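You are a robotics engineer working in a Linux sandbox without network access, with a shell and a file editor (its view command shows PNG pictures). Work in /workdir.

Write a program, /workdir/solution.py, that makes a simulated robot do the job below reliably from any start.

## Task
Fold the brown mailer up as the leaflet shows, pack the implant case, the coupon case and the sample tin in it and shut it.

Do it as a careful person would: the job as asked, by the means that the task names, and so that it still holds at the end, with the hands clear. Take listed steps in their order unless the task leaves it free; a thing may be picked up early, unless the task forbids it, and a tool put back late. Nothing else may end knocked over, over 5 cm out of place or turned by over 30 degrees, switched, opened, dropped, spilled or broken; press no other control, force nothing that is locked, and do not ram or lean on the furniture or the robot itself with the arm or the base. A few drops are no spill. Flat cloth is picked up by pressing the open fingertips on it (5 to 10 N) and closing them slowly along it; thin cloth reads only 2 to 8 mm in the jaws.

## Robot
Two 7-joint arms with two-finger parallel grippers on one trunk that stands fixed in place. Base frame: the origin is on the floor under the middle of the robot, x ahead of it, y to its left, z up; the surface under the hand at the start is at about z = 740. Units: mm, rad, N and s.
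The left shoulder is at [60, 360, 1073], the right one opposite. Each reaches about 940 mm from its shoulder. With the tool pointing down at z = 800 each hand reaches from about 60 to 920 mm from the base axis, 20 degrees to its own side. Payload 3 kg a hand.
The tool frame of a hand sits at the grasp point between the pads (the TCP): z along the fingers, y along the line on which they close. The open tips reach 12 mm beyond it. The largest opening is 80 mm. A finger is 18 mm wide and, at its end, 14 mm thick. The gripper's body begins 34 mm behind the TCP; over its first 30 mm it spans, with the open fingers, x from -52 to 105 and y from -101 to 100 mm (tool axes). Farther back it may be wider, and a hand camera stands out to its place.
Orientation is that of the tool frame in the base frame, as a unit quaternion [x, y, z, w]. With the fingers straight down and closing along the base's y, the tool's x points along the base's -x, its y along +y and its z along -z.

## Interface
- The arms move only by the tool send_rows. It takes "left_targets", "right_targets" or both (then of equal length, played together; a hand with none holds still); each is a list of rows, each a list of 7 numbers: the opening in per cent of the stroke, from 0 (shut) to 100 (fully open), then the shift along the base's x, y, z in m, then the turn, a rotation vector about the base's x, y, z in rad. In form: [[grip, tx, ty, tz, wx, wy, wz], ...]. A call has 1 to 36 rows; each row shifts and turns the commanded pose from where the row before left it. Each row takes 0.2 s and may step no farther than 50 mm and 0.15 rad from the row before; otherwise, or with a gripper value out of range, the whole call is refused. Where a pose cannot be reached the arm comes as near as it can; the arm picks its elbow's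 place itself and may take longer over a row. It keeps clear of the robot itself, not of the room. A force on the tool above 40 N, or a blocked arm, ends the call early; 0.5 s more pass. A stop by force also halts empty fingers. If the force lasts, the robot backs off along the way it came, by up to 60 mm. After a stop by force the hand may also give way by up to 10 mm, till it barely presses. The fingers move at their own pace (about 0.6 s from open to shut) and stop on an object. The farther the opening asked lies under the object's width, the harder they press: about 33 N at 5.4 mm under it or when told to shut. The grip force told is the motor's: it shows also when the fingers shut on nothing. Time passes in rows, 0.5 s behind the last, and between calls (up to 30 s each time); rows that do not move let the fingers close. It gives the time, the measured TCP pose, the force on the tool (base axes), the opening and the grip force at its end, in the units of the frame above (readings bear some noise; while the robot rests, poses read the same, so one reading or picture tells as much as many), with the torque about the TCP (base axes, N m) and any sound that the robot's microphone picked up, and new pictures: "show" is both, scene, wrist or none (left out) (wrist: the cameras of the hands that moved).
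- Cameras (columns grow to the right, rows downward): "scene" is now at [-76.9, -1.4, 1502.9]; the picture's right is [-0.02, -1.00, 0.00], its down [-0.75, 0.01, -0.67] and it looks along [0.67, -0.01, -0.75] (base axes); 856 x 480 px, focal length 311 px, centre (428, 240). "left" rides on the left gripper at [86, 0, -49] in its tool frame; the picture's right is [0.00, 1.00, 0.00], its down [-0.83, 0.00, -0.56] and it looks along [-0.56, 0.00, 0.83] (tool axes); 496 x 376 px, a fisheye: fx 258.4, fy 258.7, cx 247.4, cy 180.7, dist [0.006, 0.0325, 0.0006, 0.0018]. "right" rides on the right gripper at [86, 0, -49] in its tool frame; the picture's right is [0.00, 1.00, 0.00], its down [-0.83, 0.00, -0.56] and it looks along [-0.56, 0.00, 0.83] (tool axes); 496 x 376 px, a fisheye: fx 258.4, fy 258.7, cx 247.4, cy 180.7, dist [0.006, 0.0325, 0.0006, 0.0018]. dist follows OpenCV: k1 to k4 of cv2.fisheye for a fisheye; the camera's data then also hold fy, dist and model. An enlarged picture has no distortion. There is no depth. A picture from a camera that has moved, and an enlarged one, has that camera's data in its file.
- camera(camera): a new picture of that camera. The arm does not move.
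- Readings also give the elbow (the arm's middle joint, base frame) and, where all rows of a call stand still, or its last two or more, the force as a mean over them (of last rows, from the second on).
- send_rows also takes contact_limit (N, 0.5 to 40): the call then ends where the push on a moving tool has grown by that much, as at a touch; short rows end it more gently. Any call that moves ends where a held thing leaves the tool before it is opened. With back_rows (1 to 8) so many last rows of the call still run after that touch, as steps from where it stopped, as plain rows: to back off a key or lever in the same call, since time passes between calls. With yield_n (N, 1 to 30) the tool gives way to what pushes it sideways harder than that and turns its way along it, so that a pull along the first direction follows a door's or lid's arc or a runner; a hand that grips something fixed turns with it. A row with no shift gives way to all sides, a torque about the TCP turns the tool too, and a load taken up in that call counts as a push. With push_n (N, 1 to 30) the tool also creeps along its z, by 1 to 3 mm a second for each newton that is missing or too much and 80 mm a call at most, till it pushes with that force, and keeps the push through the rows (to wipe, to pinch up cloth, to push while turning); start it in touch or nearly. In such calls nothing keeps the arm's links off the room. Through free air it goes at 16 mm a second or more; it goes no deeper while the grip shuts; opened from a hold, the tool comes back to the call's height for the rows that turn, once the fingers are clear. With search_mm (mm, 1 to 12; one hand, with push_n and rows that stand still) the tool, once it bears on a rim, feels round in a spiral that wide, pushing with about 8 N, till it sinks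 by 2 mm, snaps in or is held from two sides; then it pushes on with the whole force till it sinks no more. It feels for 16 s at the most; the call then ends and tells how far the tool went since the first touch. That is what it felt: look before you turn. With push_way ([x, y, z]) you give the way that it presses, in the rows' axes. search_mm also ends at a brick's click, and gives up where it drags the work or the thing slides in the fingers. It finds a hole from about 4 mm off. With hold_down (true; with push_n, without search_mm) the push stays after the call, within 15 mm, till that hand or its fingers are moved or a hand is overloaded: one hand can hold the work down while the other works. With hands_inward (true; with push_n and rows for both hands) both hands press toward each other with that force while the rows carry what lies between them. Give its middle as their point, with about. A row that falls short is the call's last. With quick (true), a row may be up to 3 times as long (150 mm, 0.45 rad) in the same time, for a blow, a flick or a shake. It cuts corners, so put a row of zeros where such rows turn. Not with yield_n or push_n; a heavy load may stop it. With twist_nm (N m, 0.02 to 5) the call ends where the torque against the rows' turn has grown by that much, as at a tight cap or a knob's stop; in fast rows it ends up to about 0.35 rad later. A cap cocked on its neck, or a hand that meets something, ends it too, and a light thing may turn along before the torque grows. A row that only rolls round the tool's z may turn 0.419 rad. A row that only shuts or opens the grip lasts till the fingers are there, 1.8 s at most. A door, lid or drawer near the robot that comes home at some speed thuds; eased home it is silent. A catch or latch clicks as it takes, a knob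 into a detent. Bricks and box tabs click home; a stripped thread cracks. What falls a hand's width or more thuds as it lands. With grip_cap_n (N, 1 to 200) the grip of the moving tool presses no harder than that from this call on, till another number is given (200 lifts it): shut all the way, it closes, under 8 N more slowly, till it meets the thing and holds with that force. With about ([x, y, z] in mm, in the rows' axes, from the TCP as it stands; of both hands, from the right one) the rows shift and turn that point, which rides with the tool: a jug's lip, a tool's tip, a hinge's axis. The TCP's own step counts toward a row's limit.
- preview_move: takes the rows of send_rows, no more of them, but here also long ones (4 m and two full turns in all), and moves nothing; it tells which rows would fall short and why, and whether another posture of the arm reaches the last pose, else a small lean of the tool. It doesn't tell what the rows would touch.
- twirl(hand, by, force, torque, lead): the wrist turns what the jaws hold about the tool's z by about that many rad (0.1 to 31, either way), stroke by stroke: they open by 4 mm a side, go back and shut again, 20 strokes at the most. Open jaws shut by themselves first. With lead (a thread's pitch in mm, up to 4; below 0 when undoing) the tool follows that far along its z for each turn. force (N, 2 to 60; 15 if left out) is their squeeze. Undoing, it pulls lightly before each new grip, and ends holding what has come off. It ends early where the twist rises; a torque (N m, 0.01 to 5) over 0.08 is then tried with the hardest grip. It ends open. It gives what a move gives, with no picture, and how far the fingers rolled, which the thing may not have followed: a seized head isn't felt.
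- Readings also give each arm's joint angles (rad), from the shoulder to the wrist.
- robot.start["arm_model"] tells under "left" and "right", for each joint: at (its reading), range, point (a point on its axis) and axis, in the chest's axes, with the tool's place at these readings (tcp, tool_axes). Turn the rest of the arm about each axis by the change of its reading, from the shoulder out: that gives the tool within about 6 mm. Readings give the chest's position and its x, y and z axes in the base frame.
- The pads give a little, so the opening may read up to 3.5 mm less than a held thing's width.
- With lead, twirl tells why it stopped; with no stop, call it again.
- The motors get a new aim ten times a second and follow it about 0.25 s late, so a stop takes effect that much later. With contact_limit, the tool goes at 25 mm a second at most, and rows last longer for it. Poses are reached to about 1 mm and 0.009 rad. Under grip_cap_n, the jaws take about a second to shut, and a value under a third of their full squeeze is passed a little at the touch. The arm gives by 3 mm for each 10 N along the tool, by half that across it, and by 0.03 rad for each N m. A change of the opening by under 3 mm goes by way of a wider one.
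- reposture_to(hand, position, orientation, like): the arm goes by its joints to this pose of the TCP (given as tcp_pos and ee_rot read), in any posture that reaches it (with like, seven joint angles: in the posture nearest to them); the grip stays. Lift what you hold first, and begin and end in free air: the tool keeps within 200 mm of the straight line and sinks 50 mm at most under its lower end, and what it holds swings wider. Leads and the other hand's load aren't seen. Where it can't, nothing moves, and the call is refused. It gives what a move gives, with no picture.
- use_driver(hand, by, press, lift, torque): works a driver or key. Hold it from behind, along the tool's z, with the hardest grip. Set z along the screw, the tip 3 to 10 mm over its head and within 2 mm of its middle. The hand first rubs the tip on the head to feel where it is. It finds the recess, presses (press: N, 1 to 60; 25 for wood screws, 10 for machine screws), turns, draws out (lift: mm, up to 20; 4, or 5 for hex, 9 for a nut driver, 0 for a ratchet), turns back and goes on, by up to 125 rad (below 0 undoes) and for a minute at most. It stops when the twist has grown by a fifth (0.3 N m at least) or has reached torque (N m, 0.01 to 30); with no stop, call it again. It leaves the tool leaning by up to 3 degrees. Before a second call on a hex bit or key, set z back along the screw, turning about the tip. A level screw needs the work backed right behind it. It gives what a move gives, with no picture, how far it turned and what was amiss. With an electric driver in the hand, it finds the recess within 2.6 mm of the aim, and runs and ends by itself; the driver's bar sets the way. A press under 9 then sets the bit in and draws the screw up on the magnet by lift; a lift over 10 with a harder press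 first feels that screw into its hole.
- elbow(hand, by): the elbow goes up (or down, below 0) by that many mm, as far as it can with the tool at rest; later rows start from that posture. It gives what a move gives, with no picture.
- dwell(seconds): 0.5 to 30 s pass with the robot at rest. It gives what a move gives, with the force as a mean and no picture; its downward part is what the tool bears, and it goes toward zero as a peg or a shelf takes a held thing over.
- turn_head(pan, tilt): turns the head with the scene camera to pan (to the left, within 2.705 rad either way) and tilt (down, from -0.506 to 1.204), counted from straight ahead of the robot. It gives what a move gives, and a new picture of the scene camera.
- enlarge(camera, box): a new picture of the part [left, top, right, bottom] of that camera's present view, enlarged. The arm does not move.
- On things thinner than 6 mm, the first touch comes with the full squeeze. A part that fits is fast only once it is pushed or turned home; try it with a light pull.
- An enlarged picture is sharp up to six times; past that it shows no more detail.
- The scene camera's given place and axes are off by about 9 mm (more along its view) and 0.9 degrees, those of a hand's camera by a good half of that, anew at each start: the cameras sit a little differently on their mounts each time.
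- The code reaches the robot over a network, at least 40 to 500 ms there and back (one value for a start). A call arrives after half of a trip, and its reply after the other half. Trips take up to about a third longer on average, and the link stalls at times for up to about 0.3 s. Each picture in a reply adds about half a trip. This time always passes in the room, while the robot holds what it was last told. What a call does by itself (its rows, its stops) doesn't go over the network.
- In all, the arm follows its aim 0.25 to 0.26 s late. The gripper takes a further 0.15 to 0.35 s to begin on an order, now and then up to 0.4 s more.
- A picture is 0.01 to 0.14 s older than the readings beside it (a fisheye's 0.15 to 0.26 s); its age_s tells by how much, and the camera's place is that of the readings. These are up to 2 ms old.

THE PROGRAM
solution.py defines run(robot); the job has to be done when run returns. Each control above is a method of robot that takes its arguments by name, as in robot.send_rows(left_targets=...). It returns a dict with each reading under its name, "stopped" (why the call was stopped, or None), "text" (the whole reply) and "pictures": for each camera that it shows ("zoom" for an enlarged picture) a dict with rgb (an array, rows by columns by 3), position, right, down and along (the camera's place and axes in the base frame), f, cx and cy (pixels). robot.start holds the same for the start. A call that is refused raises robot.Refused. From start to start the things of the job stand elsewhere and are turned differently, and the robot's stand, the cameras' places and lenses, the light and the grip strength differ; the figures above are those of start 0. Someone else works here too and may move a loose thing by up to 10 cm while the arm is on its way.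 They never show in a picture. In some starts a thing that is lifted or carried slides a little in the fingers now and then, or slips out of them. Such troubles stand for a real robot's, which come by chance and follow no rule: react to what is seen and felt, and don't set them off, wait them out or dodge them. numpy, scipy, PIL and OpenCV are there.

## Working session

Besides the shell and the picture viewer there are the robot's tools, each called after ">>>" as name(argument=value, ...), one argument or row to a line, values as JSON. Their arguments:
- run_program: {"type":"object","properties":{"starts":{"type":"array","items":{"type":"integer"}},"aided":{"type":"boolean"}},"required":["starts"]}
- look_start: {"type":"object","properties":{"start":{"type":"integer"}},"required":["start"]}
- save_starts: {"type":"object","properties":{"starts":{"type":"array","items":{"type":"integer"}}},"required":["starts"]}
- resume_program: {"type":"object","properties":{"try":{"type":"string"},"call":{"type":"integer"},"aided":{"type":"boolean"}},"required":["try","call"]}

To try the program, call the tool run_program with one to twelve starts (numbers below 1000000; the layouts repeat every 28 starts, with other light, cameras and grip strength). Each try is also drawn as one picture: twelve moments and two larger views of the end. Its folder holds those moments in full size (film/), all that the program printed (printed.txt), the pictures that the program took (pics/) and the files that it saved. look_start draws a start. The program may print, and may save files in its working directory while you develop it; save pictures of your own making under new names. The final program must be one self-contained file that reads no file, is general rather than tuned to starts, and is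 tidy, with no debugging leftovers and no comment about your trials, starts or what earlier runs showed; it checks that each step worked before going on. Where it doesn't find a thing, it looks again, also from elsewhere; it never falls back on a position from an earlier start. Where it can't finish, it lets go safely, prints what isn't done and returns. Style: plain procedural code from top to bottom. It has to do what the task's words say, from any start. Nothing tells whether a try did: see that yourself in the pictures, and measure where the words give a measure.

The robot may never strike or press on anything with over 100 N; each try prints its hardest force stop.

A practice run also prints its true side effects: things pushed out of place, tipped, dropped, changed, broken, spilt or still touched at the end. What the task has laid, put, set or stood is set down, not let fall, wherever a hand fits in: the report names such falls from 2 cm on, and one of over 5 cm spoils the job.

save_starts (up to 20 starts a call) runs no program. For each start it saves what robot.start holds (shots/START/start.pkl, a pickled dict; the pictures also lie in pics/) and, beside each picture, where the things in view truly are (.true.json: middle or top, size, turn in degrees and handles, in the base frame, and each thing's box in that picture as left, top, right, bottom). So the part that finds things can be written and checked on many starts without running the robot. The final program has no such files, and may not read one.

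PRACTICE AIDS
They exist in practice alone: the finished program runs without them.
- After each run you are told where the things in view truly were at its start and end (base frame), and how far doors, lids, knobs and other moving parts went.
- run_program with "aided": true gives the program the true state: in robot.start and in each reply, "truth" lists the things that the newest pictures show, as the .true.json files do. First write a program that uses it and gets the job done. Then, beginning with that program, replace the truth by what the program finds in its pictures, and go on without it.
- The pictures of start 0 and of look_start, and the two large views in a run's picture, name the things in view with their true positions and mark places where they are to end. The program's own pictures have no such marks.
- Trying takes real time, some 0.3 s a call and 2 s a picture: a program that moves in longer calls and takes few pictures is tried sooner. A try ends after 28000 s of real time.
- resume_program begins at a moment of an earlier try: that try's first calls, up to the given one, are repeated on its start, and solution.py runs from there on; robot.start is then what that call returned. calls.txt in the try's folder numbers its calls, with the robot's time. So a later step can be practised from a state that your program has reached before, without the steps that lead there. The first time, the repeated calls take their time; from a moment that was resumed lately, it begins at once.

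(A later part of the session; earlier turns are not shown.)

```bash
cd /workdir; ls; ls dev; wc -l dev/*.py
```

```text
dev
last.sh
mk.sh
mont.py
pics
rect.py
runs
shots
show.py
solution.py
start0
arm.py
card.py
e1.py
e10.py
e11.py
e12.py
e13.py
e14.py
e15.py
e16.py
e17.py
e18.py
e19.py
e2.py
e20.py
e21.py
e22.py
e23.py
e24.py
e25.py
e26.py
e27.py
e28.py
e29.py
e3.py
e30.py
e31.py
e32.py
e33.py
e34.py
e35.py
e36.py
e37.py
e38.py
e39.py
e4.py
e40.py
e41.py
e42.py
e43.py
e44.py
e45.py
e46.py
e47.py
e48.py
e49.py
e5.py
e50.py
e51.py
e52.py
e6.py
e7.py
e8.py
e9.py
edge.py
geo.py
handview.py
lib0.py
lib1.py
rectall.py
steps.py
steps2.py
steps3.py
steps4.py
t_arm.py
    66 dev/arm.py
    29 dev/card.py
    19 dev/e1.py
    26 dev/e10.py
    24 dev/e11.py
    12 dev/e12.py
    21 dev/e13.py
    21 dev/e14.py
    13 dev/e15.py
    16 dev/e16.py
    13 dev/e17.py
    17 dev/e18.py
     9 dev/e19.py
    30 dev/e2.py
    21 dev/e20.py
    11 dev/e21.py
    16 dev/e22.py
    20 dev/e23.py
    20 dev/e24.py
     5 dev/e25.py
     5 dev/e26.py
     6 dev/e27.py
    17 dev/e28.py
     3 dev/e29.py
    23 dev/e3.py
     3 dev/e30.py
     3 dev/e31.py
    10 dev/e32.py
    13 dev/e33.py
     5 dev/e34.py
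    16 dev/e35.py
    10 dev/e36.py
     5 dev/e37.py
     6 dev/e38.py
     7 dev/e39.py
    15 dev/e4.py
     6 dev/e40.py
     9 dev/e41.py
     4 dev/e42.py
     8 dev/e43.py
     6 dev/e44.py
     7 dev/e45.py
     9 dev/e46.py
    12 dev/e47.py
    16 dev/e48.py
     9 dev/e49.py
    13 dev/e5.py
    16 dev/e50.py
    10 dev/e51.py
    14 dev/e52.py
    14 dev/e6.py
    15 dev/e7.py
    24 dev/e8.py
     5 dev/e9.py
    12 dev/edge.py
    47 dev/geo.py
    21 dev/handview.py
   133 dev/lib0.py
    66 dev/lib1.py
    13 dev/rectall.py
   235 dev/steps.py
   128 dev/steps2.py
   184 dev/steps3.py
   114 dev/steps4.py
    12 dev/t_arm.py
  1718 total
```

```bash
cd /workdir; cat dev/lib0.py dev/arm.py dev/card.py dev/lib1.py
```

```text
import numpy as np, cv2
from scipy.spatial.transform import Rotation as Rot, Slerp
np.set_printoptions(precision=1, suppress=True, linewidth=200)
S = {}
DOWN = Rot.from_quat([0, 1, 0, 0])
def A(*a): return np.array(a, float)
def begin(robot):
    S['robot'] = robot; S['r'] = robot.start
    S['grip'] = {h: min(100, max(0, robot.start[h + '_grip_width'] / 0.8)) for h in ('left', 'right')}
    for h in S['grip']:
        if S['grip'][h] < 6: S['grip'][h] = 0
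def call(name, **kw):
    r = getattr(S['robot'], name)(**kw)
    S['n'] = S.get('n', 0) + 1
    if 'left_tcp_pos' in r: S['r'] = r
    return r
def pose(h):
    r = S['r']; return A(*r[h + '_tcp_pos']), Rot.from_quat(r[h + '_ee_rot'])
def rep(tag='',hands='lr'):
    r = S['r']
    print('#%d %s t=%.1f' % (S.get('n',0), tag, r['clock']), *['| %s %s F%s w%.1f' % (h[0], A(*r[h + '_tcp_pos']), A(*r[h + '_contact_force']), r[h+'_grip_width']) for h in ('left', 'right') if h[0] in hands])
    for l in r['text'].split('\n'):
        if not any(l.startswith(k) for k in ('clock','left_','right_','chest','head pan','left joints','right joints')): print('    >', l[:110])
def play(paths, **kw):
    """paths: hand -> list of (p, R) one per row"""
    n = max(len(v) for v in paths.values())
    rows = {}
    for h, path in paths.items():
        p, R = pose(h); rr = []
        for i in range(n):
            w = path[min(i, len(path) - 1)]
            if len(w) > 2: S['grip'][h] = w[2]
            rr.append([float(S['grip'][h]), *((w[0] - p) / 1000).tolist(), *(w[1] * R.inv()).as_rotvec().tolist()])
            p, R = w[0], w[1]
        rows[h] = rr
    for i in range(0, n, 36):
        r = call('send_rows', **{h + '_targets': rr[i:i + 36] for h, rr in rows.items()}, **kw)
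        if r['stopped']: break
    return r
def line(p0, R0, p1, R1, step=40, turn=0.13, n=None):
    w = (R1 * R0.inv()).as_rotvec()
    n = n or max(1, int(np.ceil(max(np.linalg.norm(p1 - p0) / step, np.linalg.norm(w) / turn))))
    return [(p0 + (p1 - p0) * k / n, Rot.from_rotvec(w * k / n) * R0) for k in range(1, n + 1)]
def route(h, pts, step=40, turn=0.13):
    p, R = pose(h); out = []
    for w in pts:
        q, Q = w[0], (w[1] if w[1] is not None else R)
        seg = line(p, R, A(*q), Q, w[3] if len(w)>3 else step, turn)
        if len(w) > 2 and w[2] is not None: seg = [s + (w[2],) for s in seg]
        out += seg; p, R = A(*q), Q
    return out
def move(h, *pts, step=40, **kw):
    return play({h: route(h, pts, step)}, **kw)
def Rz(d): return Rot.from_euler('z', d, degrees=True)
def Rx(d): return Rot.from_euler('x', d, degrees=True)
def Ry(d): return Rot.from_euler('y', d, degrees=True)
def project(pic, P):
    d = np.atleast_2d(P) - A(*pic['position'])
    x, y, z = d @ A(*pic['right']), d @ A(*pic['down']), d @ A(*pic['along'])
    if pic.get('model') == 'fisheye':
        r = np.hypot(x, y) + 1e-9; t = np.arctan2(r, z); k = pic['dist']
        s = t * (1 + k[0] * t**2 + k[1] * t**4 + k[2] * t**6 + k[3] * t**8) / r
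        return np.c_[pic['cx'] + pic['f'] * x * s, pic['cy'] + pic['fy'] * y * s]
    return np.c_[pic['cx'] + pic['f'] * x / z, pic['cy'] + pic.get('fy', pic['f']) * y / z]
def zoom_at(P, half=200, cam='scene'):
    pic = S.get('scene') or S['robot'].start['pictures']['scene']
    c = project(pic, P)[0]
    w = half * pic['f'] / np.linalg.norm(A(*P) - pic['position']); h = w * 480 / 856
    return call('enlarge', camera=cam, box=[int(c[0] - w), int(c[1] - h), int(c[0] + w), int(c[1] + h)])
def angles(r):
    print('    angles:', {t['name'].replace('brown mailer ', ''): t['now'] for t in r.get('truth', []) if 'now' in t}, [(t['centre'], t['yaw'], t['tilt']) for t in r.get('truth', []) if t['name'] == 'brown mailer'])

def raw(h, rows, **kw):
    return call('send_rows', **{h+'_targets': [[S['grip'][h], *(np.array(w[:3])/1000).tolist(), *(list(w[3:]) or [0,0,0])] for w in rows]}, **kw)
ZT = 740.0
def set_box(r):
    t = [t for t in r['truth'] if t['name'] == 'brown mailer'][0]
    S['c'] = A(t['centre'][0], t['centre'][1], ZT); S['Rb'] = Rz(t['yaw'])
def B(u, v, z): return S['c'] + S['Rb'].apply([u, v, z])
def Bv(u, v, z): return S['Rb'].apply([u, v, z])
def inB(p): return S['Rb'].inv().apply(A(*p) - S['c'])
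def tool(cam, lean=0, toward=0):
    """camera side at azimuth cam (box frame), body leaning toward azimuth toward"""
    t = np.radians(toward)
    return S['Rb'] * Rot.from_rotvec(np.radians(lean) * A(-np.sin(t), np.cos(t), 0)) * Rz(cam - 180) * DOWN
def at(P, R, local): return A(*P) - R.apply(local)
def repb(tag='', hands='lr'):
    r = S['r']
    print('#%d %s t=%.1f' % (S.get('n',0), tag, r['clock']), *['| %s %s F%s w%.1f' % (h[0], inB(A(*r[h + '_tcp_pos'])+pose(h)[1].apply([0,0,12])), S['Rb'].inv().apply(r[h + '_contact_force']), r[h+'_grip_width']) for h in ('left', 'right') if h[0] in hands])
    for l in r['text'].split('\n'):
        if not any(l.startswith(k) for k in ('clock','left_','right_','chest','head pan','left joints','right joints','stops so far')): print('    >', l[:130])
def look(half=200, P=(0,0,30)):
    r = zoom_at(B(*P), half)
    print('    ang:', {t['name'].replace('brown mailer ', ''): t['now'] for t in r.get('truth', []) if abs(t.get('now',0))>0.4}, [(t['centre'], t['yaw'], t['tilt']) for t in r.get('truth', []) if t['name'] == 'brown mailer'])
    return r
def force(h): return S['Rb'].inv().apply(S['r'][h+'_contact_force'])
def resume(robot):
    begin(robot)
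    r=call('camera',camera='scene'); S['scene']=r['pictures']['scene']; set_box(r)
def mean(h,n=8):
    raw(h,[[0,0,0]]*n); return force(h)
SHORT={'front wall':'F','back wall':'B','lid':'Lid','tuck flap':'T','left front ear':'eLF','right front ear':'eRF','left back ear':'eLB','right back ear':'eRB','left outer wall':'oL','right outer wall':'oR','left wall top':'tL','right wall top':'tR','left inner wall':'iL','right inner wall':'iR','left lid wing':'wL','right lid wing':'wR'}
def look(half=200, P=(0,0,30), tag='', setbox=False):
    r = zoom_at(B(*P), half)
    T = r.get('truth', [])
    print('    %s #%d ang:' % (tag, S['n']), ' '.join('%s=%.0f' % (SHORT.get(t['name'].replace('brown mailer ', ''), t['name']), t['now']) for t in T if abs(t.get('now',0))>0.6), *['box %s yaw %.0f tilt %s' % (inB(t['centre']), t['yaw'], t['tilt']) for t in T if t['name'] == 'brown mailer'])
    if setbox: set_box(r)
    return r
def tip(P, R, local=(0,0,12.3)): return at(B(*P), R, local)
def touch(h, n=22):
    raw(h, [[0,0,-1]]*n, contact_limit=2)
def hold(h, N=25):
    touch(h); raw(h, [[0,0,0]]*6, push_n=N, hold_down=True, push_way=[0,0,-1])
def arc_rows(out, L, degs):
    th = np.radians(degs); o = A(*out, 0)
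    return [Bv(*(o*L*(np.cos(b)-np.cos(a)) + A(0,0,L*(np.sin(b)-np.sin(a))))) for a,b in zip(th,th[1:])]
def load(h, out, N):
    way = Bv(-out[0], -out[1], 0).tolist()
    for i in range(4):
        raw(h, [[0,0,0]]*6, push_n=N, push_way=way); f = force(h)[:2] @ A(*out)
        if f > 0.75*N: break
    return way
def touch(h, N=3, **kw):
    for i in range(4):
        raw(h, [[0,0,0]]*5, push_n=N, push_way=[0,0,-1], **kw)
        if force(h)[2] > 0.6*N: return
    print('no touch')
def hold(h, N=25):
    touch(h); touch(h, N, hold_down=True)
def edge_lift(h, out, L, gap, degs=(0,10,19,27,35), over=(2.5,5,6.5,7,7)):
    o = A(*out, 0); th = np.radians(degs)
    pts = [o*(-gap-over[0])*k for k in (0,0.4,0.8,1,1)] + [o*(-gap - w + L*(np.cos(t)-1)) + A(0,0,L*np.sin(t)) for t, w in zip(th[1:], over[1:])]
    return raw(h, [Bv(*(b-a)) for a, b in zip(pts, pts[1:])])
SIDE = {'left': 1, 'right': -1}
def other(h): return 'left' if h == 'right' else 'right'
def rodrigues(a, t):
    K = np.array([[0, -a[2], a[1]], [a[2], 0, -a[0]], [-a[1], a[0], 0]])
    return np.eye(3) + np.sin(t) * K + (1 - np.cos(t)) * K @ K
def arm_setup(start):
    S['arm'] = {}
    C, c = np.array(start['chest axes']).T, A(*start['chest position'])
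    for h, m in start['arm_model'].items():
        if h not in SIDE: continue
        ax = np.array(m['axis']) @ C.T
        S['arm'][h] = dict(at=A(*m['at']), lim=np.array(m['range']), pt=np.array(m['point']) @ C.T + c, ax=ax / np.linalg.norm(ax, axis=1)[:, None],
                           tcp=C @ A(*m['tcp']) + c, R=C @ np.array(m['tool_axes']).T)
def fk(h, q):
    m = S['arm'][h]; R, t = np.eye(3), np.zeros(3); pts, axes = [], []
    for p, a, d in zip(m['pt'], m['ax'], q - m['at']):
        pts.append(R @ p + t); axes.append(R @ a)
        Q = rodrigues(a, d); t = t + R @ (p - Q @ p); R = R @ Q
    return np.array(pts), np.array(axes), R @ m['tcp'] + t, R @ m['R']
def swivel(h, pts):
    d = pts[4] - pts[0]; d /= np.linalg.norm(d)
    out = np.cross([0, 0, 1], d); out /= np.linalg.norm(out); up = np.cross(d, out)
    e = pts[3] - pts[0]
    return np.arctan2(SIDE[h] * e @ out, e @ up)
def ik(h, p, R, q, tilt=None, n=40):
    lim = S['arm'][h]['lim']; M = R.as_matrix(); q = q.copy()
    for _ in range(n):
        pts, axes, t, T = fk(h, q)
        e = np.r_[(p - t) / 300, Rot.from_matrix(M @ T.T).as_rotvec()]
        J = np.vstack([np.cross(axes, t - pts).T / 300, axes.T])
        if tilt is not None:
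            s = swivel(h, pts)
            g = [(swivel(h, fk(h, q + 1e-4 * np.eye(7)[i])[0]) - s) / 1e-4 if i < 4 else 0 for i in range(7)]
            J, e = np.vstack([J, g]), np.r_[e, tilt - s]
        if np.abs(e).max() < 1e-3: return q
        dq = J.T @ np.linalg.solve(J @ J.T + 1e-3 * np.eye(len(e)), e)
        q = np.clip(q + dq / max(1, np.abs(dq).max() / 0.5), lim[:, 0], lim[:, 1])
    return None
def margin(h, q):
    lim = S['arm'][h]['lim']; return np.minimum(q - lim[:, 0], lim[:, 1] - q)
def posture(h, p, R, tilts=(15, 5, 25, 35, -5)):
    best = None
    for k, tilt in enumerate(tilts):
        for q7 in (-2.4, -0.8, 0.8):
            q = ik(h, p, R, A(0.2, 0.3, 0.2, 2.0, 0, 1.0, q7), np.radians(tilt))
            if q is None: continue
            cost = 0.1 * k + np.sum(np.maximum(0, 0.5 - margin(h, q)) ** 2) * 4 + 0.05 * (q[0] ** 2 + q[2] ** 2)
            if best is None or cost < best[0]: best = cost, q
    return None if best is None else best[1]
def spheres(h, q):
    pts, axes, t, T = fk(h, q); z = T[:, 2]
    seg = [(pts[1], pts[3], 65), (pts[3], pts[4], 62), (pts[4], t - 207 * z, 58), (t - 250 * z, t - 130 * z, 52)]
    return [(a + (b - a) * s, r) for a, b, r in seg for s in np.linspace(0, 1, 8)]
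def gap(ql, qr):
    a, b = spheres('left', ql), spheres('right', qr)
    return min(np.linalg.norm(p - q) - r - s for p, r in a for q, s in b)
def joints(h): return A(*S['r'][h + '_joint angles'])
def goto(h, p, R, grip=None):
    if 'arm' not in S: arm_setup(S['robot'].start if 'arm_model' in S['robot'].start else ARM0)
    q = posture(h, p, R)
    if grip is not None and grip != S['grip'][h]:
        S['grip'][h] = grip; raw(h, [[0, 0, 0]])
    r = call('reposture_to', hand=h, position=[float(x) for x in p], orientation=R.as_quat().tolist(), like=q.tolist())
    if np.abs(joints(h) - q).max() > 0.3: print('   posture differs', h, q, joints(h))
    return r
ARM0 = {'arm_model': {'left': {'at': [0.1302, 0.07208, 0.07906, 1.95547, -0.00628, 1.11422, 0.21223], 'range': [[-2.86234, 2.86234], [-1.72788, 1.72788], [-2.86234, 2.86234], [0.10472, 3.03687], [-2.86234, 2.86234], [-0.57596, 3.12414], [-3.64774, 2.07694]], 'point': [[60.0, 360.0, 0.0], [60.0, 360.0, 0.0], [82.6, 357.0, 315.2], [163.1, 339.9, 309.3], [535.7, 260.3, 214.0], [535.7, 260.3, 214.0], [621.7, 241.8, 107.0]], 'axis': [[0.0, 0.0, -1.0], [0.1298, 0.9915, 0.0], [-0.0714, 0.0094, -0.9974], [0.2076, 0.9782, -0.0057], [-0.8775, 0.1888, 0.4409], [0.2104, 0.9776, 0.0], [0.0, 0.0, 1.0]], 'slides': [False, False, False, False, False, False, False], 'tcp': [621.7, 241.8, 7.0], 'tool_axes': [[-1.0, -0.0004, 0.0], [-0.0004, 1.0, 0.0], [0.0, 0.0, -1.0]]}, 'right': {'at': [0.08988, -0.07086, 0.07679, 2.39267, 0.0075, 0.81961, 0.16092], 'range': [[-2.86234, 2.86234], [-1.72788, 1.72788], [-2.86234, 2.86234], [0.10472, 3.03687], [-2.86234, 2.86234], [-0.57596, 3.12414], [-3.64774, 2.07694]], 'point': [[60.0, -360.0, 0.0], [60.0, -360.0, 0.0], [37.7, -362.0, 315.2], [118.9, -348.3, 321.0], [451.4, -293.6, 119.2], [451.4, -293.6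, 119.2], [538.2, -279.5, 12.2]], 'axis': [[0.0, 0.0, 1.0], [-0.0897, 0.996, 0.0], [-0.0705, -0.0063, 0.9975], [-0.1656, 0.9862, -0.0054], [0.7214, 0.1174, -0.6825], [-0.1606, 0.987, 0.0], [0.0, 0.0, -1.0]], 'slides': [False, False, False, False, False, False, False], 'tcp': [538.2, -279.5, -87.8], 'tool_axes': [[-1.0, -0.0003, 0.0], [-0.0003, 1.0, 0.0], [0.0, 0.0, -1.0]]}}, 'chest axes': [[1.0, 0.0004, 0.0], [-0.0004, 1.0, 0.0], [0.0, 0.0, 1.0]], 'chest position': [-0.1, 0.1, 1073.0]}
def mirror(poly): return [(-u, v) for u, v in poly][::-1]
def rect(u0, u1, v0, v1): return [(u0, v0), (u1, v0), (u1, v1), (u0, v1)]
def make_panels():
    P = {'base': (None, None, None, rect(-93.5, 93.5, -51.5, 51.5)),
         'F': ('base', (0, -51.5), (-1, 0), rect(-90, 90, -120.5, -51.5)),
         'B': ('base', (0, 51.5), (1, 0), rect(-90, 90, 51.5, 120.5)),
         'Lid': ('B', (0, 120.5), (1, 0), rect(-82, 82, 120.5, 220)),
         'T': ('Lid', (0, 220), (1, 0), [(-76.7, 220), (76.7, 220), (76.7, 262), (74, 272), (67, 279.3), (57, 282), (-57, 282), (-67, 279.3), (-74, 272), (-76.7, 262)])}
    ear = [(90, 54), (137.4, 54), (137.4, 103), (113, 117), (90, 118)]
    for s, n in ((1, 'R'), (-1, 'L')):
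        m = (lambda p: p) if s > 0 else mirror
        P['e' + n + 'B'] = ('B', (s * 90, 0), (0, -s), m(ear))
        P['e' + n + 'F'] = ('F', (s * 90, 0), (0, -s), m([(u, -v) for u, v in ear][::-1]))
        P['o' + n] = ('base', (s * 93.5, 0), (0, -s), m(rect(93.5, 162.5, -52.5, 52.5)))
        P['t' + n] = ('o' + n, (s * 162.5, 0), (0, -s), m(rect(162.5, 169.3, -50, 50)))
        P['i' + n] = ('t' + n, (s * 169.3, 0), (0, -s), m([(169.3, -48.3), (236, -45.5), (236, 45.5), (169.3, 48.3)]))
        P['w' + n] = ('Lid', (s * 82, 0), (0, -s), m([(82, 122), (100, 125), (116, 133), (131, 146), (142.3, 163), (142.3, 192), (82, 212.5)]))
    return P
PANELS = make_panels()
def frames(ang):
    """panel -> (R, t): flat point (u, v, z) -> box frame"""
    out = {}
    for n, (parent, p, a, _) in PANELS.items():
        if parent is None: out[n] = np.eye(3), np.zeros(3); continue
        Q = rodrigues(A(*a, 0), np.radians(ang.get(n, 0))); p = A(*p, 1.5); R, t = out[parent]
        out[n] = R @ Q, t + R @ (p - Q @ p)
    return out
def on(n, u, v, ang, z=1.5):
    R, t = frames(ang)[n]; return R @ A(u, v, z) + t
def aim(h):
    return S.setdefault('aim', {}).get(h) or pose(h)
def sync(h):
    p, R = pose(h); F = A(*S['r'][h + '_contact_force'])
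    if np.linalg.norm(F) < 2: F = 0 * F
    z = R.apply([0, 0, 1])
    S.setdefault('aim', {})[h] = (p - 0.15 * F - 0.15 * z * (F @ z), R)
def play(paths, **kw):
    rows = {}
    for h in paths:
        fine, last = [], aim(h)
        for w in paths[h]: fine += [x + tuple(w[2:3]) for x in line(last[0], last[1], w[0], w[1], 45, 0.14)]; last = w
        paths[h] = fine
    n = max(len(v) for v in paths.values())
    for h, path in paths.items():
        p, R = aim(h); rows[h] = []
        for i in range(n):
            w = path[min(i, len(path) - 1)]
            if len(w) > 2 and w[2] is not None: S['grip'][h] = w[2]
            rows[h].append([float(S['grip'][h]), *((w[0] - p) / 1000).tolist(), *(w[1] * R.inv()).as_rotvec().tolist()])
            p, R = w[0], w[1]
        S['aim'][h] = (p, R)
    for i in range(0, n, 36):
        r = call('send_rows', **{h + '_targets': rr[i:i + 36] for h, rr in rows.items()}, **kw)
        if r['stopped']: break
    for h in paths:
        if r['stopped'] or 'push_n' in kw or 'yield_n' in kw or np.linalg.norm(pose(h)[0] - aim(h)[0]) > 12: sync(h)
    if r['stopped'] and 'contact_limit' not in kw or 'out of reach' in r['text']: repb('TROUBLE')
    return r
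def route(h, pts, step=40, turn=0.13):
    p, R = aim(h); out = []
    for w in pts:
        q, Q = w[0], (w[1] if w[1] is not None else R)
        seg = line(p, R, A(*q), Q, w[3] if len(w) > 3 else step, turn)
        if len(w) > 2 and w[2] is not None: seg = [s + (w[2],) for s in seg]
        out += seg; p, R = A(*q), Q
    return out
def raw(h, rows, **kw):
    p, R = aim(h); path = []
    for w in rows: p = p + A(*w[:3]); path.append((p, R))
    return play({h: path}, **kw)
def grip(h, g, n=3, **kw):
    S['grip'][h] = g; return raw(h, [[0, 0, 0]] * n, **kw)
def rise(h, z):
    p, R = aim(h)
    if p[2] < ZT + z: move(h, (A(p[0], p[1], ZT + z), R), step=30)
_goto = goto
def goto(h, p, R, grip=None):
    r = _goto(h, p, R, grip); S.setdefault('aim', {})[h] = (A(*p), R); return r
def home(h, z=260):
    rise(h, z); goto(h, A(430, SIDE[h] * 400, ZT + z + 20), DOWN)
def truth(name):
    return [t for t in S['T'] if t['name'] == name][0]
def see(tag='', half=260, P=(0, 40, 40), setbox=True):
    r = look(half, P, tag, setbox and True); S['T'] = r['truth']
    S.setdefault('ang', {}).update({SHORT.get(t['name'].replace('brown mailer ', '')): t['now'] for t in r['truth'] if 'now' in t})
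def set_box(r):
    T = [t for t in r['truth'] if t['name'] == 'brown mailer']
    if T: t = T[0]; S['c'] = A(t['centre'][0], t['centre'][1], ZT); S['Rb'] = Rz(t['yaw'])
def holder(h, P, R, N, g=0, z=120):
    goto(h, tip((P[0], P[1], z), R), R, g); move(h, (tip((P[0], P[1], 13), R), R), step=25); hold(h, N)
def shift_item(h, name, to):
    t = truth(name); R = Rz((t['yaw'] + 90) % 180 - 90) * DOWN; p = A(*t['centre'][:2], ZT + 18)
    goto(h, p + (0, 0, 90), R, 100); move(h, (p, R), step=20); grip(h, 0)
    move(h, (p + (0, 0, 30), R), (A(*to, ZT + 48), R), (A(*to, ZT + 19), R, None, 10)); grip(h, 100); rise(h, 130)
def hold_for(h, N): hold(h, N)
```

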